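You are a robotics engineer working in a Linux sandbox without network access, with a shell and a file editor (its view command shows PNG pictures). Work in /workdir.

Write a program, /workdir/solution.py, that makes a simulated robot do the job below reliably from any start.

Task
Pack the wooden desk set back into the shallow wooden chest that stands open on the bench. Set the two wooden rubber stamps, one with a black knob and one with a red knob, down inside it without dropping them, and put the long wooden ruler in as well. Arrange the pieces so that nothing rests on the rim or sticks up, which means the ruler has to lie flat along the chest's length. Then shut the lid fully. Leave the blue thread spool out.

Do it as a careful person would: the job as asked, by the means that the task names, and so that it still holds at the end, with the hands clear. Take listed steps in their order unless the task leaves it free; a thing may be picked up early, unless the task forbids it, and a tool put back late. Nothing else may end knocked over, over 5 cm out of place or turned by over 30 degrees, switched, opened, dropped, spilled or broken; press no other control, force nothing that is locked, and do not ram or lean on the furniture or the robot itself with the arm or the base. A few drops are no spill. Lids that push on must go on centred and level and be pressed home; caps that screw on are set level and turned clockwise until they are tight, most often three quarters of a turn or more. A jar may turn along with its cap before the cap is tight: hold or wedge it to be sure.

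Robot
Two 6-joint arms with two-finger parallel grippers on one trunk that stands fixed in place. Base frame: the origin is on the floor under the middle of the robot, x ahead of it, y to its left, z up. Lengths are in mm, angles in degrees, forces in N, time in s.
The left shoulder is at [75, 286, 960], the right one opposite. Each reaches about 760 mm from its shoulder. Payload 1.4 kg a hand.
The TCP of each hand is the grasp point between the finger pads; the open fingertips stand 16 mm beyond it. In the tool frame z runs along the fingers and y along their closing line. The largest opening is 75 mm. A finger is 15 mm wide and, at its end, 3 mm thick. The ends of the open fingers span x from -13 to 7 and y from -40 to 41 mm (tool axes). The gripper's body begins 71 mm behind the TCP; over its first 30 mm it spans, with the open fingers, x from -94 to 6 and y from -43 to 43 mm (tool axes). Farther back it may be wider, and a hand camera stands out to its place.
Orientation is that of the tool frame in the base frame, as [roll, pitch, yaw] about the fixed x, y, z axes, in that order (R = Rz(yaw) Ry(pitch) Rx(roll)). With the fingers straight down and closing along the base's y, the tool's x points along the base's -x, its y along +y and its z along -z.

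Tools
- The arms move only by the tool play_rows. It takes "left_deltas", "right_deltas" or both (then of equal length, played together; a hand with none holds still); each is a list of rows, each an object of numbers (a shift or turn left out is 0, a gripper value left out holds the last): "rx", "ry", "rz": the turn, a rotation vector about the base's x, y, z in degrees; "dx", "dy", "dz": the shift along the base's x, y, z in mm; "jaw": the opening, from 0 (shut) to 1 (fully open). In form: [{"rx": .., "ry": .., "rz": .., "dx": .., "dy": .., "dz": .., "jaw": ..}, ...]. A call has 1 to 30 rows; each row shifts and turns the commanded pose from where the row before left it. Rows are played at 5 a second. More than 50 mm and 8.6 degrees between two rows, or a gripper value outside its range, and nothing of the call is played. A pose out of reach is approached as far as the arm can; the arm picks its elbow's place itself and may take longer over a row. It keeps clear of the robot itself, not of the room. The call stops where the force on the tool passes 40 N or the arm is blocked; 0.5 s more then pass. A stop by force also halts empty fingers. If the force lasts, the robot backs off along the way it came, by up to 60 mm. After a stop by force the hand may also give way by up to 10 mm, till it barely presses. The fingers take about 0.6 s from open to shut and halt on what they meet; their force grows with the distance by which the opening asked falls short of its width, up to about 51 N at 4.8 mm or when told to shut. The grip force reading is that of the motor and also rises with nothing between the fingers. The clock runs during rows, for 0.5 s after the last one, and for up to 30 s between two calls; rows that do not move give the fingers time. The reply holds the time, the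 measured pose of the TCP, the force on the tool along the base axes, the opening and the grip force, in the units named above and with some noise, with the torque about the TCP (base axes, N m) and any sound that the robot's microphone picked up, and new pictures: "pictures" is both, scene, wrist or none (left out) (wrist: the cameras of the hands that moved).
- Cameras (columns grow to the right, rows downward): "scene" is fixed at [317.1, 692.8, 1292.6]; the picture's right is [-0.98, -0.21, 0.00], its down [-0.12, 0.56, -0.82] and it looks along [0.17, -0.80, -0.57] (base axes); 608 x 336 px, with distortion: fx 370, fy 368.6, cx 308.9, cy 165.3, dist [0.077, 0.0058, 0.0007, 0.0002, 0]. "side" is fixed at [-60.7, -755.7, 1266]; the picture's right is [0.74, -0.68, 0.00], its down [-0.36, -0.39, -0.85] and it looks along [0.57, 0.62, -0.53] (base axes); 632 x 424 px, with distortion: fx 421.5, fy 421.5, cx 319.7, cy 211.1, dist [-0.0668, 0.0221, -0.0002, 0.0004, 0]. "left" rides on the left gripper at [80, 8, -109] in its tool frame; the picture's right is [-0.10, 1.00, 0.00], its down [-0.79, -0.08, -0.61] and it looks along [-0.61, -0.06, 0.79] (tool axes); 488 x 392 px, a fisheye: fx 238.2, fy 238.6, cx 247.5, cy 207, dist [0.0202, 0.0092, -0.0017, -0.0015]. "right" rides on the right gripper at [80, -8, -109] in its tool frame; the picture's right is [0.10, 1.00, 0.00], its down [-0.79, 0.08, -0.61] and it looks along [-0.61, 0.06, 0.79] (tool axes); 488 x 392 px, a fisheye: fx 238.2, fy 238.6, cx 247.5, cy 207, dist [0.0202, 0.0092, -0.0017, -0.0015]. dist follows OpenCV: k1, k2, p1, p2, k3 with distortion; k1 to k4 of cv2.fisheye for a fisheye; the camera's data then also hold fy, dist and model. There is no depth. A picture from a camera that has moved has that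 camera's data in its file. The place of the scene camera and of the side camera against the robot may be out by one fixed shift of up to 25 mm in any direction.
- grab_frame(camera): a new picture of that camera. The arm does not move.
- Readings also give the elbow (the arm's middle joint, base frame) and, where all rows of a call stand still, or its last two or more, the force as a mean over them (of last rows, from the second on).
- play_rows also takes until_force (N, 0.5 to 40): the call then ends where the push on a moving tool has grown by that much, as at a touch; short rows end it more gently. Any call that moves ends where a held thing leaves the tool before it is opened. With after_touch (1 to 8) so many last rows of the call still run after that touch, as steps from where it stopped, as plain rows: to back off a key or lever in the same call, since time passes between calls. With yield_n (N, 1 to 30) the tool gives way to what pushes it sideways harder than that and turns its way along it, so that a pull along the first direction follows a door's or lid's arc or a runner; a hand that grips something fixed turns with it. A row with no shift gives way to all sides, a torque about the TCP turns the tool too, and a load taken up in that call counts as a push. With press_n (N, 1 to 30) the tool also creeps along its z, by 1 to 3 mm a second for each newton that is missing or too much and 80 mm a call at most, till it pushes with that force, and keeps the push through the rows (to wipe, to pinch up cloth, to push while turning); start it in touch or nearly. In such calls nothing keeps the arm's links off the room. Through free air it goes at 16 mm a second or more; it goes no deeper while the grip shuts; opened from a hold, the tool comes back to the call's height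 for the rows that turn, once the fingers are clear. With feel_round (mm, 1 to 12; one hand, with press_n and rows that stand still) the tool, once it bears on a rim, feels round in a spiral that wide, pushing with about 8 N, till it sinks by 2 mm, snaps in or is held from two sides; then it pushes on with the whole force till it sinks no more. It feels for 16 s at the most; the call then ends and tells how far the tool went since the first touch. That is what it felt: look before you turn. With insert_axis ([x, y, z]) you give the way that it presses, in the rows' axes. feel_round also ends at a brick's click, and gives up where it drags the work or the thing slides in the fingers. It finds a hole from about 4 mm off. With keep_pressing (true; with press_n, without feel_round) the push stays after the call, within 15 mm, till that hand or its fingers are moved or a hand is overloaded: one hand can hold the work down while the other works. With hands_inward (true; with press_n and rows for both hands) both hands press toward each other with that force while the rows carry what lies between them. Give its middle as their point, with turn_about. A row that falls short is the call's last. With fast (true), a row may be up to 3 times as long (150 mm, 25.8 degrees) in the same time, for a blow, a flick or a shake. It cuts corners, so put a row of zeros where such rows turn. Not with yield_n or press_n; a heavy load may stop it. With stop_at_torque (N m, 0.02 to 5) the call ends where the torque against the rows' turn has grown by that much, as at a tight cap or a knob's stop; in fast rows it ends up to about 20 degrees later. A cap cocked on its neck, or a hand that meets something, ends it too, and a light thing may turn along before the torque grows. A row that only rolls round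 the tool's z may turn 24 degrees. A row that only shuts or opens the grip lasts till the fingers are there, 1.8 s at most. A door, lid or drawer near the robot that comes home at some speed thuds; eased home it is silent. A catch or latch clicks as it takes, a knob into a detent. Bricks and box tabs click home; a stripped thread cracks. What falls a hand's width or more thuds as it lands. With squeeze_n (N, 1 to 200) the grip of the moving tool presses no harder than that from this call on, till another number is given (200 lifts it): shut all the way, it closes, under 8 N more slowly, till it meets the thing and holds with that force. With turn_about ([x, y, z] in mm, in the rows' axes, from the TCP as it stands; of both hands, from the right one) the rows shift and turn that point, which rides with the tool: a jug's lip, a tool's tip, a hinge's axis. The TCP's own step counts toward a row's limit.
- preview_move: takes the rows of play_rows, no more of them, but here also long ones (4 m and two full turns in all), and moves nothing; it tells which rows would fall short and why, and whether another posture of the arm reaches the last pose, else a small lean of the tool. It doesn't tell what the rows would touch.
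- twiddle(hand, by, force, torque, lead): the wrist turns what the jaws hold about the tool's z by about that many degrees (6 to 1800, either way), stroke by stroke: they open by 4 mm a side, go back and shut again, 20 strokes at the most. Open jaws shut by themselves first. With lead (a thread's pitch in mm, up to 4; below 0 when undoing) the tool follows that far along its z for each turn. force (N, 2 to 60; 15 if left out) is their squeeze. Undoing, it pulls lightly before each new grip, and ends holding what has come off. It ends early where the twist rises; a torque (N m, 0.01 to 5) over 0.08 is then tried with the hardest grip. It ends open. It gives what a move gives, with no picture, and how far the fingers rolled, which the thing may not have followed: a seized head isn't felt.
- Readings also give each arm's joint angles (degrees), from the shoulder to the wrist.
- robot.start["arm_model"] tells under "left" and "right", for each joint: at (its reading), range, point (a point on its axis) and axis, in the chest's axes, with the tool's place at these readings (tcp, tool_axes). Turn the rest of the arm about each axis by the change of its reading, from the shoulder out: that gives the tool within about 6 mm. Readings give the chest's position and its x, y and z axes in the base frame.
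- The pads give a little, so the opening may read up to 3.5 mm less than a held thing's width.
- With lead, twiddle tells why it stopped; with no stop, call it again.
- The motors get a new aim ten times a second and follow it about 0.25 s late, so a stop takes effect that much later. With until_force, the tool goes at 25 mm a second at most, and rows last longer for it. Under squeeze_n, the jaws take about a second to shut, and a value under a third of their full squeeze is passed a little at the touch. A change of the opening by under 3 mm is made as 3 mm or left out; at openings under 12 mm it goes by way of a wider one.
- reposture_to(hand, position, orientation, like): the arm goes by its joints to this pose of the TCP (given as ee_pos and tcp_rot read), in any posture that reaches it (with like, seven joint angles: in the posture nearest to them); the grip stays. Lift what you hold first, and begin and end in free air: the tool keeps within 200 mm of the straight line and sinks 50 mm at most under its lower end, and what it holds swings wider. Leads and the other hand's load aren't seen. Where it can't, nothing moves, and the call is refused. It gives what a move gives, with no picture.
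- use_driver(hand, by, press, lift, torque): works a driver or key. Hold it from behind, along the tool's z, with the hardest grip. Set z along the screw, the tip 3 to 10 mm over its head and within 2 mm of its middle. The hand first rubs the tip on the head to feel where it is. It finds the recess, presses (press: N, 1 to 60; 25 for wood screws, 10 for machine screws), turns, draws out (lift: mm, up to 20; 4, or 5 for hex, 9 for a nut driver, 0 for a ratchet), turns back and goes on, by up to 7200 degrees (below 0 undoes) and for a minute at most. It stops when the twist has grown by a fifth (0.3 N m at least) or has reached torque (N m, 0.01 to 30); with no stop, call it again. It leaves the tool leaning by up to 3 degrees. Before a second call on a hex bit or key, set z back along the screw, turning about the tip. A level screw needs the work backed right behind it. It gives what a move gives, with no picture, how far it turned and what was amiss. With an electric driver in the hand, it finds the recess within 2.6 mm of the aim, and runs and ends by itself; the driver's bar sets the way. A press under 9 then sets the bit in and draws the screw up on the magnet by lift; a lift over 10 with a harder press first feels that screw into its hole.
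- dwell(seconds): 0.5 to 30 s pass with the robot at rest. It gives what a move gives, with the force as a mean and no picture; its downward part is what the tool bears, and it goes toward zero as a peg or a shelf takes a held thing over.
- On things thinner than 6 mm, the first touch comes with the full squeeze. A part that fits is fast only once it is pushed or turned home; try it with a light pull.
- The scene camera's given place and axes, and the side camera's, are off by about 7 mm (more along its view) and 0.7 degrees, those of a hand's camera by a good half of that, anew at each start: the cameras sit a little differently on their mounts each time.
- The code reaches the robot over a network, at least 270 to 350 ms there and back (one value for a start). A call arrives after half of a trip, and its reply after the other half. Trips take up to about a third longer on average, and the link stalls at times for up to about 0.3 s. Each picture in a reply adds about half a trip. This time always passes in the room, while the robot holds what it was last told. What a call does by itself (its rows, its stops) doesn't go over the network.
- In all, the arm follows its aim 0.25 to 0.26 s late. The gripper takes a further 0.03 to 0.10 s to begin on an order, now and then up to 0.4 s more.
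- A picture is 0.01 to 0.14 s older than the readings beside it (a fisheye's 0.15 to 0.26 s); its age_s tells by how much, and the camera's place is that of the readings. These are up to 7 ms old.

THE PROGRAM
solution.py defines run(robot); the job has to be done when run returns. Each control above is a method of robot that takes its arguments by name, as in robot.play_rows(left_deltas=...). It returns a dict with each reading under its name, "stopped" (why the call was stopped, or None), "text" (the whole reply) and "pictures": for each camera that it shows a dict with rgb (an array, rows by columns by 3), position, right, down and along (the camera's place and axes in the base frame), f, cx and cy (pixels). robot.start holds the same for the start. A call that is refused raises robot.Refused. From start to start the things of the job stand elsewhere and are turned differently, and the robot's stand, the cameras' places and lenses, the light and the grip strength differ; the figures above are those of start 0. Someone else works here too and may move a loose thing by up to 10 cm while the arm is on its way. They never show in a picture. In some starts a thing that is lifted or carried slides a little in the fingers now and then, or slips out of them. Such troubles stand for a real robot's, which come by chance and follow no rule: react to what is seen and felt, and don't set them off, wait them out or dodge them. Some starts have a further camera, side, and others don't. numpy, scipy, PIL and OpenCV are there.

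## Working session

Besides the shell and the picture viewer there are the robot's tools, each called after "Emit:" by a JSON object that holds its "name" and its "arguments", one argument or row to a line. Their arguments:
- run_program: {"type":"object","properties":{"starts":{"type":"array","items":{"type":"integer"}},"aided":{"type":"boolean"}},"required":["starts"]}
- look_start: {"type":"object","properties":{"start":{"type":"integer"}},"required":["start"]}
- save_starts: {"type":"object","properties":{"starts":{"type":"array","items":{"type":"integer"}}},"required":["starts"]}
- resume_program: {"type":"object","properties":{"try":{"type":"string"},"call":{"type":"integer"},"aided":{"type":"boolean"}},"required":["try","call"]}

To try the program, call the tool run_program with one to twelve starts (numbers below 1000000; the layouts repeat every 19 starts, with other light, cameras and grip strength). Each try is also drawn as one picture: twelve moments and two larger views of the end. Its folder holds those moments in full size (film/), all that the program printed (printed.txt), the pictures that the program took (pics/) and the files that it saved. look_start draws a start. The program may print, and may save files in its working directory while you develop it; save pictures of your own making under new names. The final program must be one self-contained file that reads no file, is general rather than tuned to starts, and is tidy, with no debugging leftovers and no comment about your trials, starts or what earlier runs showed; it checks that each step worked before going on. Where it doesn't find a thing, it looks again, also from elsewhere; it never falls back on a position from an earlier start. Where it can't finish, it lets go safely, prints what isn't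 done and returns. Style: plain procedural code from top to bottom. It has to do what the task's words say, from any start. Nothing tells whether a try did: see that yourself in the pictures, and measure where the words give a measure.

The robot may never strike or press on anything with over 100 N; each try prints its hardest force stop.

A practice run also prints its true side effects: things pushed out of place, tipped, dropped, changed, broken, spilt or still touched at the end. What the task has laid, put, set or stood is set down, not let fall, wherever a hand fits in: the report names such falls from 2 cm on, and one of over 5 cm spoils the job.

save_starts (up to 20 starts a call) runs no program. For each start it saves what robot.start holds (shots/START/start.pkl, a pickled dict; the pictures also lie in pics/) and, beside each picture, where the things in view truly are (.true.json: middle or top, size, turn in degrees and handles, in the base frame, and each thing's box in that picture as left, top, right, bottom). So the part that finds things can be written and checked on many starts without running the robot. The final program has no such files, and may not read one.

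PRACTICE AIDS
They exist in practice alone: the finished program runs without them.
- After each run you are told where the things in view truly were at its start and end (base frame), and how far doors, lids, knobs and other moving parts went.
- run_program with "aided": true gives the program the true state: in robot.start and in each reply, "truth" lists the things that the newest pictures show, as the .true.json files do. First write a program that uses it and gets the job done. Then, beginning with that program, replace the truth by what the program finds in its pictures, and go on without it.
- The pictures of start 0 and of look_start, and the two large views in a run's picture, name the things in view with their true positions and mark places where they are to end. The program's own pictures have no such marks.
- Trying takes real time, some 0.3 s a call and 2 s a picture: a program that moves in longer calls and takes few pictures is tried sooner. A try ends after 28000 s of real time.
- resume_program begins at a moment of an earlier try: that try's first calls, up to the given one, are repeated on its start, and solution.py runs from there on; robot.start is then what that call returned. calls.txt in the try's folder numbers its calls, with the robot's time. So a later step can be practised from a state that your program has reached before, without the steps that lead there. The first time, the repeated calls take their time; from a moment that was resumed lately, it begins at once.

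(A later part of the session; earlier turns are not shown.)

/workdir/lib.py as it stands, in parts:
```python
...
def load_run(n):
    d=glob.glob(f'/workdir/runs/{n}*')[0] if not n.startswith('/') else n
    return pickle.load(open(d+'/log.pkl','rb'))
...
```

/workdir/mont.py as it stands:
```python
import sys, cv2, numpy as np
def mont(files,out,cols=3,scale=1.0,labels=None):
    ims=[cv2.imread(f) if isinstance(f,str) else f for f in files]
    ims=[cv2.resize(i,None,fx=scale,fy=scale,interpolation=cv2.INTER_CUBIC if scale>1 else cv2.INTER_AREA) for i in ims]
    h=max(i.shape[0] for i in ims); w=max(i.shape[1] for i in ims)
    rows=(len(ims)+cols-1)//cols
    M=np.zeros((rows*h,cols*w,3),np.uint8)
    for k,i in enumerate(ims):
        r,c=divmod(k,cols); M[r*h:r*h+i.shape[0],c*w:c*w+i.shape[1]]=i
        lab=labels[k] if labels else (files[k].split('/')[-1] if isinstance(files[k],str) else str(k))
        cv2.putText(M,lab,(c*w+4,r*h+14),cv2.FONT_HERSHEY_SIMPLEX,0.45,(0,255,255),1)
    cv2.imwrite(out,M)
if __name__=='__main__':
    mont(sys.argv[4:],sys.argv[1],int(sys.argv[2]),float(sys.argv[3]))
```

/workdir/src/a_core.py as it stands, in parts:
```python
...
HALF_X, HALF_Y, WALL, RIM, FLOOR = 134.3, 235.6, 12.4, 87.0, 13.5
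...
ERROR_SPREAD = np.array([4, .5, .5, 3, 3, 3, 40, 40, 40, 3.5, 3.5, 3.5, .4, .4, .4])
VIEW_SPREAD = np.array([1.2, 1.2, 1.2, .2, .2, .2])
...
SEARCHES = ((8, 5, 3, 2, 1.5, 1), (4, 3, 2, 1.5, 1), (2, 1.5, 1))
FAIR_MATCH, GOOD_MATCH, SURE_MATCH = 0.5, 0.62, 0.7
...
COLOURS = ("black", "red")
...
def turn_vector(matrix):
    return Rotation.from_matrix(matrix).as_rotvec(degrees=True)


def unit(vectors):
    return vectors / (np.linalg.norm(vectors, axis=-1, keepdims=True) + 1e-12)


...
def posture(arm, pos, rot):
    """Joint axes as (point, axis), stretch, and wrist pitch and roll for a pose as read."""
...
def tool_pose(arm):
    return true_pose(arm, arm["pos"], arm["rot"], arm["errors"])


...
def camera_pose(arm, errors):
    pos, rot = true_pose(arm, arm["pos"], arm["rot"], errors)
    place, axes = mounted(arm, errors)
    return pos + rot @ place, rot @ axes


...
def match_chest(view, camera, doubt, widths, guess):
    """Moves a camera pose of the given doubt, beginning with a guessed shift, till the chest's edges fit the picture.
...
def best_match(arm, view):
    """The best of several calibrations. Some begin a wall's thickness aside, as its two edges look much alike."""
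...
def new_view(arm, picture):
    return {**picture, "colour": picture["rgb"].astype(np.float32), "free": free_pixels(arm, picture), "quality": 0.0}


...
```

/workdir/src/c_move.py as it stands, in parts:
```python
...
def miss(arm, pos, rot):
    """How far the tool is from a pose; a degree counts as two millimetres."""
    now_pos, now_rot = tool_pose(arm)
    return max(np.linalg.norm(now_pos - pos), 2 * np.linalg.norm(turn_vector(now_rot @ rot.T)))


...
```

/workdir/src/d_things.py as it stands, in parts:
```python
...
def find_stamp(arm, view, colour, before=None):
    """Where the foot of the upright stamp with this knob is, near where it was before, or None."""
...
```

```bash
cd /workdir && cat > t78.py <<'EOF'
# free camera fits for every logged look
from lib import *
import os
from multiprocessing import Pool
def f(d):
    D=load_run(d); out=[]
    for i,l in enumerate(D['looks']):
        arm=l['arm']; v=new_view(arm,l['view']); cam=l['view']['camera']
        doubt=np.diag(np.array([10,10,10,1.5,1.5,1.5])**2)
        res=[match_chest(v,cam,doubt,SEARCHES[1],g) for g in [np.zeros(3)]+[s*15*w for w in np.eye(3)[:2] for s in(-1,1)]]
        res[0]=(*res[0][:2],res[0][2]+0.02)
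        ch,H,q=max(res,key=lambda r:r[2])
        v['camera']=cam; st=[]
        for c in COLOURS:
            t=l['truth'].get(c)
            if t is None or t['foot']>14 or arm['gap']<45: continue
            tp=np.r_[t['p'][:2],FLOOR if t['foot']>6 else 0]
            if np.linalg.norm(tp-cam[0])>330: continue
            p=find_stamp(arm,v,c,tp)
            if p is not None and np.linalg.norm(p-tp)<45: st.append((tp,p))
        # joint history
        sd=arm['side']; J=[np.array(r[sd+'_joint angles']) for nm,k,r in D['log'][:l['n']] if sd+'_joint angles' in r]
        out.append(dict(i=i,arm=arm,cam=cam,ch=ch,H=H,q=q,st=st,J=np.array(J),q0=l['view']['quality']))
    return os.path.basename(d),out
ds=[d for pre in sys.argv[1:] for d in sorted(glob.glob(f'/workdir/runs/{pre}*')) if os.path.exists(d+'/log.pkl')]
with Pool(2) as p: R=dict(p.map(f,ds))
pickle.dump(R,open('FREE.pkl','wb'))
EOF
python - <<'EOF'
import pickle
D=pickle.load(open('/workdir/runs/028_start172/log.pkl','rb')); print(list(D['log'][5][2].keys()))
EOF
time OMP_NUM_THREADS=1 python t78.py 023 026 028
```

```text
['stopped', 'text', 't', 'left_ee_pos', 'left_tcp_rot', 'left_ft_force', 'left_wrist_torque', 'left_finger_gap', 'left_grasp_force', 'left_joint angles', 'left_elbow', 'right_ee_pos', 'right_tcp_rot', 'right_ft_force', 'right_wrist_torque', 'right_finger_gap', 'right_grasp_force', 'right_joint angles', 'right_elbow', "left joints allow a turn about the tool's z of", 'chest position', 'chest axes', 'truth']
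real	3m9.097s
user	5m51.479s
sys	0m2.105s
```

```bash
cd /workdir && cat > t79.py <<'EOF'
from lib import *
R=pickle.load(open('FREE.pkl','rb'))
def slopes(arm,cam):
    S=[]
    for e in np.eye(15):
        p,a=camera_pose(arm,arm['errors']+0.01*e); S.append(np.r_[p-cam[0],turn_vector(a@cam[1].T)]/0.01)
    return np.array(S).T
def feats(o):
    arm=o['arm']; J=o['J'][:,:6] if o['J'].shape[1]==7 else o['J']
    ax=posture(arm,arm['pos'],arm['rot'])[0]
    # gravity torques of hand mass at the gripper body, forearm mass
    m=[(arm['pos']+arm['rot']@[-20,0,-120],1.0),((ax[3][0]+ax[4][0])/2,0.5),((ax[2][0]+ax[3][0])/2,0.8),((ax[1][0]+ax[2][0])/2,1.0)]
    upto=[4,4,3,2,1,1]
    g=np.array([sum(w*np.cross(p-ax[j][0],-Z)@ax[j][1] for p,w in m[:upto[j]]) for j in range(6)])/100
    Jf=o['J']; d=np.zeros(Jf.shape[1])
    for a,b in zip(Jf[:-1],Jf[1:]): d=np.clip(d+(b-a),-1,1)
    return g,Jf[-1],d
DATA=[]
for name,L in R.items():
    for sd in('left','right'):
        obs=[]
        for o in L:
            arm=o['arm']
            if arm['side']!=sd: continue
            cam=camera_pose(arm,arm['errors']); S=slopes(arm,cam); rows=[];zs=[]
            if o['q']>0.62:
                H=o['H']; H=np.linalg.inv(np.linalg.inv(H+1e-6*np.eye(6))+np.diag(np.array([.8,.8,.8,.12,.12,.12])**2))
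                w,V=np.linalg.eigh((H+H.T)/2); W=(V*np.sqrt(w.clip(0))).T
                # undo the loose prior
                P=np.diag(1/np.array([10,10,10,1.5,1.5,1.5])**2); z=np.linalg.solve(o['H']+1e-4*P,(o['H']+P)@o['ch'])
                rows.append(W); zs.append(W@z)
            for tp,p in o['st']:
                k=p+60*Z-cam[0]; s=unit(k); a=unit(np.cross(s,Z)); b=np.cross(a,s); W=np.array([a/2,b/2,s/10])
                Jm=np.c_[np.eye(3),np.radians(np.array([np.cross(e,k) for e in np.eye(3)]).T)]
                rows.append(W@Jm); zs.append(W@(tp-p))
            if rows:
                W=np.vstack(rows); z=np.concatenate(zs)+W@S@arm['errors']
                obs.append((W@S,z,feats(o),o['i'],S,arm['errors'],len(o['st'])))
        if len(obs)>4: DATA.append((name,sd,obs))
pickle.dump(DATA,open('DATA.pkl','wb'))
print(DATA[0][2][0][2],DATA[0][2][3][2],DATA[0][2][-1][2])
EOF
python t79.py; cat > t80.py <<'EOF'
from lib import *
np.set_printoptions(precision=2)
DATA=pickle.load(open('DATA.pkl','rb'))
JI=[0,1,3,4,5,6]
def fit(extra,show=False):
    tot=0;n=0;X_=[];per=[]
    for name,sd,obs in DATA:
        A_=[];z=[]
        for A,zz,(g,q,d),i,S,e,ns in obs:
            cols=[A[:,j]*f(g,q,d) for j,f,s in extra]; A_.append(np.c_[A,np.array(cols).T] if cols else A); z.append(zz)
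        sp=np.r_[ERROR_SPREAD,[s for j,f,s in extra]]; sp[6:9]=1e4
        w=np.ones(len(obs))
        for _ in range(6):
            H=sum(k*a.T@a for k,a in zip(w,A_))+np.diag(1/sp**2); x=np.linalg.solve(H,sum(k*a.T@b for k,a,b in zip(w,A_,z)))
            c=np.array([((a@x-b)**2).sum() for a,b in zip(A_,z)]); w=1/(1+c/20)
        ev=(20*np.log(1+c/20)).sum()+(x**2/sp**2).sum()+np.linalg.slogdet(H*np.outer(sp,sp))[1]
        tot+=ev; n+=len(c); X_.append(x); per.append(c)
        if show: print(name[:3],name[9:],sd[0],x[:6].round(1),x[15:],'chi',np.round(np.median(c)),[(o[3],int(k)) for o,k in zip(obs,c) if k>25])
    return tot,np.mean(X_,0)[15:],np.std(X_,0)[15:],np.percentile(np.concatenate(per),[50,90,99])
if __name__=='__main__':
    print('none',fit([]))
    for j in range(6):
        print(j,'grav',fit([(j,lambda g,q,d:g[j],1.0)]))
        print(j,'gain',fit([(j,lambda g,q,d:q[JI[j]]/50,1.0)]))
        print(j,'back',fit([(j,lambda g,q,d:d[JI[j]],0.5)]))
EOF
python t80.py
```

```text
(array([ 0. ,  9.4,  4.1, -0.1, -0. ,  0. ]), array([-1.1, 45.1,  0. , 86.7, 43. , 89.5, -0.5]), array([-1. ,  1. ,  0. , -1. , -1. ,  0. , -0.9])) (array([ 0. , 11.6,  4.2,  0.8, -0. ,  0. ]), array([ 49.5,  84.4,   0. ,  63.7, -12. ,  89.2,   1.2]), array([ 1. ,  1. ,  0. , -1. , -0.1, -0.1,  1. ])) (array([ 0. , 11.3,  5.3,  0.9,  0.3, -0.2]), array([ 13.2,  53.4,   0. ,  71.3,  10.6, 108.9, -77.5]), array([-0.8,  1. ,  0. , -0.6,  0.9, -0.8, -1. ]))
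none (np.float64(13947.432154155493), array([], dtype=float64), array([], dtype=float64), array([  9.64,  36.94, 124.24]))
0 grav (np.float64(13947.432154155495), array([0.]), array([0.]), array([  9.64,  36.94, 124.24]))
0 gain (np.float64(13975.951507450165), array([-0.02]), array([0.29]), array([  9.52,  37.04, 124.24]))
0 back (np.float64(13839.03073089553), array([0.]), array([0.11]), array([  8.72,  37.08, 121.64]))
1 grav (np.float64(13698.187132051356), array([0.07]), array([0.06]), array([  8.38,  34.44, 128.84]))
1 gain (np.float64(14021.775600230176), array([0.13]), array([0.22]), array([  9.34,  36.46, 121.58]))
1 back (np.float64(14083.577612965935), array([-0.04]), array([0.06]), array([  9.45,  35.65, 121.62]))
2 grav (np.float64(13430.48101147666), array([0.13]), array([0.09]), array([  8.07,  33.75, 121.59]))
2 gain (np.float64(13691.21405298014), array([-0.25]), array([0.18]), array([  8.53,  33.14, 133.19]))
2 back (np.float64(14116.732374864889), array([0.01]), array([0.06]), array([  9.3 ,  36.57, 122.62]))
3 grav (np.float64(14010.648725031713), array([-0.08]), array([0.33]), array([  9.5 ,  36.74, 124.46]))
3 gain (np.float64(13793.104995501826), array([0.18]), array([0.21]), array([  8.68,  36.44, 126.83]))
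3 back (np.float64(14057.33001067554), array([0.04]), array([0.08]), array([  9.34,  36.16, 122.68]))
4 grav (np.float64(13901.262152156954), array([-0.63]), array([0.78]), array([  9.21,  36.54, 121.65]))
4 gain (np.float64(13924.96995310997), array([0.02]), array([0.67]), array([  9.28,  36.07, 120.44]))
4 back (np.float64(14011.323818318133), array([-0.1]), array([0.11]), array([  9.36,  36.66, 124.17]))
5 grav (np.float64(13887.798105321412), array([0.32]), array([0.94]), array([  9.42,  36.65, 123.76]))
5 gain (np.float64(13941.487453742893), array([0.19]), array([0.13]), array([  9.37,  36.53, 123.12]))
5 back (np.float64(14004.688313726461), array([0.06]), array([0.12]), array([  9.84,  33.59, 122.72]))
```

```bash
cd /workdir && cat > t81.py <<'EOF'
from t80 import *
ex=[(1,lambda g,q,d:g[1]-10,.1),(2,lambda g,q,d:g[2]-4.5,.2)]
print(fit(ex,True))
EOF
python t81.py | cut -c1-170
```

```text
023 125 l [ 0.1 -0.3  0.1  1.8 -0.4  2.8] [ 0.07 -0.05] chi 7.0 [(44, 30)]
023 125 r [-0.1 -0.1  0.6 -6.9 -1.1  0.7] [0.07 0.15] chi 10.0 [(3, 27), (5, 41), (16, 25), (26, 123), (31, 63), (32, 38), (35, 128), (36, 57)]
023 129 l [-0.4 -0.3 -0.2 -1.7  0.6 -1.3] [-0.   -0.01] chi 6.0 []
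023 129 r [ 0.5 -0.   0.8  3.2  2.7 -0.2] [0.04 0.1 ] chi 9.0 [(12, 47), (13, 44), (14, 56)]
023 131 l [ 0.3 -0.1  0.8  1.1  0.6  1.3] [0.08 0.  ] chi 12.0 [(9, 479), (31, 36), (32, 66)]
023 131 r [-0.6  0.   0.8  1.6 -0.3  4.1] [0.1  0.04] chi 8.0 []
023 132 l [ 0.5 -0.3  0.2  1.4  0.2  2. ] [ 0.1  -0.19] chi 6.0 []
023 132 r [ 0.2 -0.2  0.6  2.5  1.6  2.4] [0.07 0.06] chi 11.0 [(12, 59), (13, 47), (14, 43), (15, 60), (23, 100)]
023 133 l [ 0.3 -0.8  0.2  2.7  0.3 -2.8] [ 0.11 -0.12] chi 7.0 []
023 133 r [ 0.4 -0.2  0.2  1.2  1.5 -0.4] [ 0.09 -0.  ] chi 7.0 [(12, 43), (13, 31), (14, 75)]
023 134 l [ 0.5  0.7  0.5  3.1 -0.2  2.1] [0.26 0.07] chi 7.0 [(0, 29)]
023 134 r [ 0.2 -0.1  0.3  4.8  1.   4. ] [-0.02  0.12] chi 2.0 []
023 135 l [ 1.1 -0.6  0.4 -0.3  2.6  1.7] [ 0.08 -0.1 ] chi 8.0 [(0, 28), (37, 36)]
023 135 r [ 0.2 -0.2  0.5 -1.2  1.9 -0.4] [ 0.13 -0.04] chi 7.0 [(19, 160), (27, 130), (28, 86)]
023 136 l [ 1.1 -0.8  0.5  2.9  3.6  3.1] [0.11 0.04] chi 12.0 []
023 136 r [-0.3 -0.   0.1 -3.  -0.4  3.1] [ 0.12 -0.07] chi 6.0 [(12, 34), (13, 40), (14, 28), (22, 128), (23, 109)]
023 144 l [-0.3 -0.2  0.1  2.2 -1.   2.1] [0.1  0.02] chi 7.0 []
023 144 r [-0.3 -0.2  0.7 -7.  -1.3  0.7] [0.04 0.22] chi 7.0 [(5, 26), (15, 31), (16, 25), (25, 38), (26, 38), (48, 534)]
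023 146 l [ 0.4 -0.   0.2  0.6  0.2 -0. ] [ 0.12 -0.17] chi 14.0 [(0, 44), (30, 26), (31, 53)]
023 146 r [-0.3 -0.1  0.2 -1.8 -0.8 -1.2] [0.06 0.07] chi 4.0 [(14, 53), (23, 76)]
026 125 l [-0.  -0.4  0.2  1.9 -0.4  2.8] [ 0.07 -0.01] chi 6.0 [(7, 26), (50, 31)]
026 125 r [-0.2  0.1  0.9 -7.4 -1.2  0.6] [0.07 0.15] chi 11.0 [(5, 34), (26, 74), (27, 55), (38, 277), (41, 57), (42, 29)]
026 129 l [-0.4 -0.3 -0.2 -1.7  0.5 -1.3] [ 0.   -0.02] chi 6.0 [(1, 26)]
026 129 r [ 0.5 -0.   0.8  3.3  2.7 -0.2] [0.04 0.08] chi 10.0 [(12, 50), (13, 42), (14, 55)]
026 134 l [ 0.  -0.3  1.1  2.5 -0.   1.6] [0.06 0.05] chi 17.0 [(0, 46), (7, 60), (36, 50)]
026 134 r [0.3 0.  0.4 4.5 0.6 4.2] [0.03 0.1 ] chi 3.0 [(5, 31)]
026 139 r [ 0.7 -0.6  1.6 -0.6  2.7 -0.4] [0.03 0.06] chi 6.0 []
026 144 l [ 0.1 -0.6  0.3  1.9 -0.3  2.4] [0.08 0.05] chi 9.0 [(32, 36)]
026 144 r [-0.7  0.4  0.5 -7.2 -1.4  0.4] [0.06 0.21] chi 11.0 [(5, 27)]
026 148 l [-0.3 -0.2  0.  -1.9  0.8 -1.1] [-0.02  0.05] chi 18.0 []
026 148 r [0.6 0.2 0.7 3.2 2.6 0.6] [0.02 0.11] chi 7.0 [(12, 45), (13, 40), (14, 40)]
026 153 l [-0.  -0.8  0.8  2.8  0.1  1.9] [0.12 0.03] chi 14.0 [(0, 33), (7, 66), (8, 117), (9, 39), (20, 27), (35, 26)]
026 153 r [ 0.4 -0.   0.3  4.7  0.7  3.8] [0.13 0.02] chi 8.0 []
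026 163 l [-0.1 -0.5  0.3  2.  -0.4  2.8] [0.05 0.08] chi 10.0 [(35, 35)]
026 163 r [-0.4 -0.   0.5 -7.  -1.1  0.4] [0.13 0.11] chi 10.0 [(5, 31), (26, 36)]
028 154 l [ 0.9 -0.6  0.4 -0.4  2.3  1.8] [ 0.05 -0.08] chi 7.0 [(38, 26)]
028 154 r [ 0.1  0.2  0.6 -1.4  1.9 -0.2] [-0.01  0.15] chi 6.0 []
028 158 r [ 0.6 -0.8  1.6 -0.7  2.7 -0. ] [0.06 0.05] chi 10.0 [(12, 81)]
028 165 l [ 0.4  0.1  0.5  0.2  0.1 -0.7] [ 0.18 -0.15] chi 9.0 [(30, 40)]
028 165 r [-0.3  0.1  0.3 -2.  -0.6 -1.5] [0.04 0.1 ] chi 10.0 [(12, 39), (13, 46), (14, 52)]
028 167 l [-0.1 -0.1 -0.  -1.8  0.6 -0.8] [ 0.02 -0.04] chi 8.0 []
028 167 r [ 0.4 -0.1  0.6  3.5  2.8 -0.4] [0.05 0.1 ] chi 9.0 [(3, 34), (12, 59), (13, 59), (14, 55)]
028 172 l [ 0.3 -0.5  1.2  3.  -0.   1.7] [ 0.13 -0.07] chi 17.0 [(21, 41), (35, 30), (36, 74)]
028 172 r [0.1 0.  0.5 4.4 0.6 3.7] [0.05 0.12] chi 7.0 []
028 174 l [ 1.3 -0.6  0.6  2.6  3.3  3.4] [ 0.15 -0.1 ] chi 14.0 [(31, 44)]
028 174 r [-0.2 -0.1  0.4 -2.9 -0.3  2.7] [0.08 0.05] chi 6.0 [(12, 44), (13, 33), (14, 33)]
028 176 l [ 0.1  0.2  0.1 -1.4 -0.4  0.6] [-0.01 -0.  ] chi 1.0 []
028 176 r [ 0.2 -0.1  1.  -0.8  1.2 -0.8] [0.05 0.1 ] chi 11.0 [(6, 45), (12, 59), (13, 48), (14, 47), (15, 44)]
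028 182 l [-0.2 -0.4  0.2  2.  -0.7  2.6] [0.05 0.06] chi 11.0 [(0, 38), (1, 27), (36, 25)]
028 182 r [-0.3 -0.1  0.6 -7.  -1.3  0.5] [0.07 0.18] chi 6.0 [(3, 28), (5, 56), (25, 27), (27, 36), (28, 36)]
(np.float64(13326.30010566731), array([0.07, 0.03]), array([0.05, 0.09]), array([  8.12,  31.61, 117.63]))
```

```bash
cd /workdir && cat > t82.py <<'EOF'
# linear replay of the filter on the measured data; stamp errors after each look
from lib import *
np.set_printoptions(precision=1)
R=pickle.load(open('FREE.pkl','rb'))
def slopes(arm,cam):
    S=[]
    for e in np.eye(15):
        p,a=camera_pose(arm,arm['errors']+0.01*e); S.append(np.r_[p-cam[0],turn_vector(a@cam[1].T)]/0.01)
    return np.array(S).T
import os
if not os.path.exists('LIN.pkl'):
    out=[]
    for name,L in R.items():
        for sd in('left','right'):
            obs=[]
            for o in L:
                arm=o['arm']
                if arm['side']!=sd: continue
                cam=camera_pose(arm,arm['errors']); S=slopes(arm,cam)
                P=np.diag(1/np.array([10,10,10,1.5,1.5,1.5])**2); z=np.linalg.solve(o['H']+1e-4*P,(o['H']+P)@o['ch'])
                obs.append(dict(S=S,z=z,H=o['H'],q=o['q'],e=arm['errors'],d=arm['doubt'],i=o['i'],st=o['st'],cam=cam,pos=arm['pos'],rot=arm['rot'],J=o['J'][-1]))
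            if len(obs)>4: out.append((name,sd,obs))
    pickle.dump(out,open('LIN.pkl','wb'))
LIN=pickle.load(open('LIN.pkl','rb'))
def replay(spread=ERROR_SPREAD,view=VIEW_SPREAD,proc=None,yaw0=None,show=False):
    E=[];INN=[]
    for name,sd,obs in LIN:
        x=np.r_[np.zeros(6),obs[0]['e'][6:]]; x[0]=obs[0]['e'][0] if yaw0 is None else 0
        P=np.diag(np.array(spread,float)**2); P[9:,9:]=obs[0]['d'][9:,9:]
        if yaw0: P[0,0]=yaw0**2
        last=obs[0]; worst=[]
        for k,o in enumerate(obs):
            if proc is not None:
                dj=np.abs(o['J']-last['J'])[[0,1,3,4,5,6]]; P=P+np.diag(np.r_[np.array(proc[:6])**2*dj/50,np.ones(3)*proc[6]**2*np.linalg.norm(o['pos']-last['pos'])/300,np.zeros(6)]); last=o
            S=o['S']
            if o['q']>0.55:
                r=o['z']-S@(x-o['e']); Dv=S@P@S.T+np.diag(np.array(view)**2); H=o['H']
                G=np.linalg.solve(np.eye(6)+H@Dv,H); dx=P@S.T@G@r; x=x+dx; P=P-P@S.T@G@S@P
                if k>2: INN.append(np.linalg.norm((S@dx)[:3]))
            for tp,p in o['st']:
                if k<3: continue
                ch=S@(x-o['e']); kk=p+60*Z-o['cam'][0]; pp=p+ch[:3]+np.cross(np.radians(ch[3:]),kk); s=unit(kk); err=pp-tp
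                E.append(np.linalg.norm(err[:2]))
                if E[-1]>12: worst.append((o['i'],*err[:2].round().astype(int).tolist()))
        if show and worst: print(name,sd,worst)
    return 'stamp',np.percentile(E,[50,75,90,95,99]),round(np.mean(E),2),'inn',np.percentile(INN,[50,90,99,100])
if __name__=='__main__':
    print('base',*replay(show=True))
    for v in(1.5,2,3): print('view',v,*replay(view=VIEW_SPREAD*v))
    for y in(2,1,.5): print('yaw',y,*replay(yaw0=y))
    for p in(.1,.2,.4): print('proc',p,*replay(proc=[p]*6+[0]))
    for p in(1,2,4): print('procpos',p,*replay(proc=[0]*6+[p]))
    for s in(1,2): print('sp12',s,*replay(spread=np.r_[4,s,s,ERROR_SPREAD[3:]]))
EOF
python t82.py | cut -c1-220
```

```text
023_start131 left [(7, -1, -17)]
023_start134 left [(7, 7, -15), (8, 8, -14), (12, 8, -13), (15, 7, -13), (16, 9, -13), (19, 7, -11), (20, 9, -12)]
023_start136 left [(17, 8, -10)]
023_start144 left [(7, -3, -14)]
026_start125 left [(7, -2, -14)]
026_start134 left [(7, -16, -8), (7, -15, -21)]
026_start144 left [(7, -2, -15)]
026_start153 left [(7, -22, -6), (7, -21, -18), (8, -22, -7), (8, -21, -19), (9, -23, -2), (9, -22, -13), (20, -14, -2)]
028_start172 left [(7, -1, -19)]
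028_start182 left [(7, 2, -17)]
base stamp [ 3.5  4.9  7.3 11.6 23.1] 4.36 inn [ 0.7  2.7  9.3 17.7]
view 1.5 stamp [ 3.7  5.2  7.7 12.5 23.9] 4.6 inn [ 0.7  2.3  8.5 15.8]
view 2 stamp [ 3.9  5.5  8.1 13.  24.6] 4.79 inn [ 0.7  2.2  8.6 16.2]
view 3 stamp [ 4.   5.7  8.2 13.7 25.6] 5.05 inn [ 0.7  2.2  9.5 18.9]
yaw 2 stamp [ 3.5  4.9  7.3 11.6 22.7] 4.35 inn [ 0.7  2.7  8.3 17.8]
yaw 1 stamp [ 3.5  4.9  7.3 11.6 21.8] 4.33 inn [ 0.7  2.7  6.5 16.9]
yaw 0.5 stamp [ 3.4  4.9  7.3 11.6 19.5] 4.28 inn [ 0.7  2.6  5.7 15.9]
proc 0.1 stamp [ 3.2  4.8  6.8 11.3 22.3] 4.11 inn [ 0.9  3.4  9.7 18.1]
proc 0.2 stamp [ 2.9  4.6  6.3 11.  21.6] 3.89 inn [ 1.2  4.5 10.7 19.6]
proc 0.4 stamp [ 2.8  4.2  6.  10.9 21.9] 3.69 inn [ 1.6  5.4 11.9 23.5]
procpos 1 stamp [ 3.2  4.8  6.7 11.7 22.9] 4.13 inn [ 1.4  4.  10.1 18.4]
procpos 2 stamp [ 3.1  4.5  6.6 11.4 23.1] 4.0 inn [ 2.   5.6 11.3 19.4]
procpos 4 stamp [ 2.9  4.3  7.  12.3 25.3] 4.03 inn [ 2.7  7.6 15.5 25.9]
sp12 1 stamp [ 3.3  4.8  7.4 11.2 23.3] 4.25 inn [ 0.7  3.   9.9 17.3]
sp12 2 stamp [ 3.2  4.7  7.5 11.1 23.5] 4.15 inn [ 0.8  3.4 11.6 17.8]
```

```bash
cd /workdir && cat > t83.py <<'EOF'
# full replay with drift; stamp errors by re-projecting the logged detections
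from lib import *
import os
from multiprocessing import Pool
R=pickle.load(open('FREE.pkl','rb'))
def f(a):
    name,drift=a; D=load_run(name); arms={}; out=[]
    for i,l in enumerate(D['looks']):
        sd=l['arm']['side']; o=R[name][i]
        if sd not in arms: arms[sd]=dict(l['arm']); arms[sd]['last']=tool_pose(l['arm']); continue
        a=arms[sd]; a.update({k:l['arm'][k] for k in('pos','rot','gap')})
        a['doubt']=a['doubt']+np.diag(np.r_[np.ones(6)*drift**2*miss(a,*a['last'])/300,np.zeros(9)])
        v=new_view(a,l['view']); p0=tool_pose(a)[0]
        b,q=best_match(a,v)
        if q>FAIR_MATCH: a.update(b)
        a['last']=tool_pose(a); cam=camera_pose(a,a['errors']); errs=[]
        for tp,p in o['st']:
            k=cam[0]+cam[1]@o['cam'][1].T@(p+60*Z-o['cam'][0]); errs.append((k-tp)[:2])
        out.append((name,i,sd,q,a['last'][0]-p0,errs,a['last'][0],l['caller']))
    return out
res={}
for drift in map(float,sys.argv[1:]):
    with Pool(2) as p: out=sum(p.map(f,[(n,drift) for n in R if n[:3]!='023']),[])
    res[drift]=out
    E=[np.linalg.norm(e) for o in out if o[1]>5 for e in o[5]]; Q=np.array([o[3] for o in out if o[3]>0])
    print(drift,'stamp',np.percentile(E,[50,75,90,95,99]),np.mean(E).round(2),'q',Q.mean().round(3),(Q<.5).sum(),(Q<.6).sum(),len(Q),'inn',np.percentile([np.linalg.norm(o[4]) for o in out if o[1]>5],[50,90,99,100]),flush=True)
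pickle.dump(res,open('REPLAY.pkl','wb'))
EOF
time OMP_NUM_THREADS=1 python t83.py 0 0.25 0.5
```

```text
0.0 stamp [ 3.9  5.3  8.8 20.4 28.3] 5.4 q 0.712 5 33 463 inn [ 0.5  2.6  8.1 17.8]
0.25 stamp [ 3.   4.3  7.4 16.8 27.9] 4.5 q 0.724 1 21 463 inn [ 1.3  5.4 10.9 12.9]
0.5 stamp [ 2.6  4.1  7.7 18.3 28.6] 4.35 q 0.727 3 22 467 inn [ 1.9  7.  12.2 17.5]
real	5m36.251s
user	10m44.409s
sys	0m0.949s
```

```bash
cd /workdir && cat > t84.py <<'EOF'
from lib import *
res=pickle.load(open('REPLAY.pkl','rb'))
for a,b,c in zip(res[0.0],res[0.25],res[0.5]):
    if np.linalg.norm(a[6]-b[6])>7 or np.linalg.norm(c[6]-b[6])>6 or 0<b[3]<.5 or (b[1]>5 and any(np.linalg.norm(e)>12 for e in b[5])):
        print(a[0][:3],a[0][9:],a[1],a[2][0],a[7][:7],a[6].round(),'q %.2f %.2f %.2f'%(a[3],b[3],c[3]),(b[6]-a[6]).round(),(c[6]-a[6]).round(),'|',*[np.round(x[5][0]) for x in(a,b,c) if x[5]])
EOF
python t84.py | cut -c1-170
```

```text
026 125 7 l still_t [-102. -329.  148.] q 0.72 0.74 0.74 [-1.  1. -1.] [-3.  2. -0.] | [-16.  -4.] [-16.  -3.] [-18.  -2.]
026 125 14 r still_t [-106. -450.   62.] q 0.27 0.26 0.26 [4. 2. 0.] [5. 2. 0.] | [-5. -4.] [-1. -3.] [-0. -2.]
026 125 38 r look_ba [ -34. -514.  171.] q 0.52 0.63 0.76 [-7.  0. -3.] [-15.   4.  -7.] |
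026 134 1 l look_at [-55. 207. 248.] q 0.58 0.56 0.57 [ -1. -12.   5.] [ -1. -12.   5.] |
026 134 2 l look_at [-54. 153. 215.] q 0.73 0.68 0.69 [-3. -7.  7.] [-4. -6.  6.] |
026 134 7 l still_t [-102. -323.  148.] q 0.67 0.56 0.56 [ 9. -4.  4.] [ 8. -4.  5.] | [-18.  -8.] [ -6. -14.] [ -7. -14.]
026 134 8 l still_t [-120. -332.   98.] q 0.67 0.72 0.53 [12.  3. -4.] [ 4. -2.  3.] | [-20.  -3.] [-5. -2.] [-13.  -8.]
026 134 9 l still_t [-121. -328.   65.] q 0.13 0.00 0.22 [12.  3. -4.] [ 4. -2.  3.] | [-19.   2.] [-5.  1.] [-12.  -4.]
026 134 10 l line_up [ 55. -70. 105.] q 0.40 0.64 0.58 [ 7.  5. -1.] [3. 5. 3.] |
026 144 7 l still_t [ -93. -329.  149.] q 0.75 0.76 0.81 [-5.  2. -2.] [-3.  2. -0.] | [-5. -6.] [-10.  -3.] [-7. -3.]
026 144 27 r line_up [ -32. -138.  148.] q 0.62 0.63 0.61 [ 1. -1. -2.] [-0.  7. -1.] |
026 153 7 l still_t [-107. -320.  146.] q 0.72 0.65 0.69 [-1. -1. -3.] [-2. -0. -2.] | [-26.  -3.] [-28.  -4.] [-28.  -3.]
026 153 8 l look_ba [-111. -317.  162.] q 0.72 0.73 0.74 [ 2. -1. -2.] [-0. -0. -1.] | [-26.  -4.] [-25.  -5.] [-27.  -5.]
026 153 9 l still_t [-126. -331.  151.] q 0.71 0.70 0.69 [ 2. -0. -1.] [-0. -0. -0.] | [-28.  -1.] [-27.  -2.] [-28.  -1.]
026 153 10 l still_t [-129. -326.   97.] q 0.70 0.68 0.69 [ 1. -1. -0.] [-1. -0.  0.] | [-25.  -2.] [-24.  -2.] [-25.  -2.]
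026 153 11 l still_t [-125. -325.   61.] q 0.00 0.00 0.23 [ 1. -0. -0.] [-1. -0.  0.] | [-24.  -3.] [-24.  -4.] [-25.  -4.]
026 153 12 l line_up [ 57. -70. 104.] q 0.45 0.61 0.65 [12. -1.  4.] [12. -1.  4.] |
026 153 13 l line_up [ 20. -68. 234.] q 0.62 0.83 0.84 [11.  1.  3.] [11.  0.  2.] |
026 153 14 l look_ba [ 52. -69. 164.] q 0.56 0.74 0.74 [11.  1.  3.] [11. -0.  2.] | [-16.   1.] [-4.  2.] [-3.  1.]
026 153 20 l still_t [ -58. -131.  165.] q 0.43 0.64 0.64 [12. -0.  3.] [12. -1.  2.] | [-28.   0.] [-15.   1.] [-15.   1.]
028 172 7 l still_t [-101. -326.  148.] q 0.62 0.67 0.69 [-5.  2. -2.] [-5.  3. -1.] | [-19.  -6.] [-23.  -4.] [-23.  -3.]
028 172 8 l still_t [-119. -333.   98.] q 0.63 0.71 0.73 [-2.  1. -2.] [-3.  2. -1.] | [-18.  -3.] [-18.  -2.] [-19.  -2.]
028 172 9 l still_t [-112. -326.   60.] q 0.86 0.86 0.76 [-0.  1. -0.] [-7. -1.  1.] | [-14.   4.] [-12.   3.] [-19.   1.]
028 172 10 l line_up [ 61. -74. 107.] q 0.68 0.69 0.67 [-2.  1.  1.] [-8.  2.  4.] |
028 172 11 l look_ba [ 55. -69. 164.] q 0.78 0.78 0.79 [-2.  1.  0.] [-8.  2.  3.] | [ 3. -3.] [ 2. -2.] [-2. -1.]
028 172 36 l line_up [139.  67. 404.] q 0.74 0.73 0.77 [-6.  1.  4.] [-10.   1.   6.] |
028 176 14 r still_t [-102. -448.   62.] q 0.65 0.69 0.70 [-3.  1. -0.] [ 2.  0. -3.] | [-3. -3.] [-6. -2.] [ 0. -3.]
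028 182 7 l still_t [-105. -329.  149.] q 0.57 0.60 0.71 [-7.  2. -2.] [-9.  7. -5.] | [  3. -12.] [ -4. -10.] [-6. -5.]
028 182 32 r line_up [ -37. -135.  147.] q 0.64 0.65 0.62 [-1. -3. -1.] [-2.  5. -1.] |
028 182 35 l look_at [ 15.  66. 221.] q 0.78 0.78 0.77 [-2.  0.  3.] [-3.  6.  1.] |
```

```bash
cd /workdir && grep -h -i "refus" runs/*/printed.txt runs/*/calls.txt runs/*/trace.txt 2>/dev/null | cut -c1-260 | sort | uniq -c | sort -rn | head; grep -h "STOP" runs/02[3-8]*/trace.txt | sed 's/^\[[^]]*\] //' | cut -c1-90 | sed 's/[0-9.]\+/N/g' | sort | uniq -c | sort -rn | head
```

```text
     12 STOP in row N (right hand): the arm was blocked; the commanded pose is now the measured bl
      3 STOP in row N (right hand): the arm was blocked; the commanded pose is now the measure bl
```

```bash
cd /workdir && grep -l "Not done" runs/*/printed.txt | xargs grep -h "Not done" | cut -c1-300 | sort | uniq -c; python - <<'EOF'
import pickle,glob,collections,re
c=collections.Counter()
for f in glob.glob('/workdir/runs/02[3-8]*/log.pkl'):
    for nm,k,r in pickle.load(open(f,'rb'))['log']:
        for l in r['text'].split('\n'):
            if ':' not in l[:24] and 'joints allow' not in l: c[re.sub(r'[-\d.]+','N',l)[:230]]+=1
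for k,v in c.most_common(12): print(v,k)
EOF
```

```text
      1 Not done: the black stamp could not be set in its place; the lid is not shut.
      1 Not done: the black stamp is not in its place
      1 Not done: the black stamp is out of reach; the lid is not shut.
      1 Not done: the ruler cannot be brought into the chest; the lid is not shut.
      5 Not done: the ruler could not be laid in the chest; the lid is not shut.
15 stopped in row N (right hand): the arm was blocked; the commanded pose is now the measured one
4 left hand out of reach, approached as far as the arm can: row N (row N: the arm would meet the robot's body; short by N mm and N degrees)
1 the left forearm leant on something, up to N N
```

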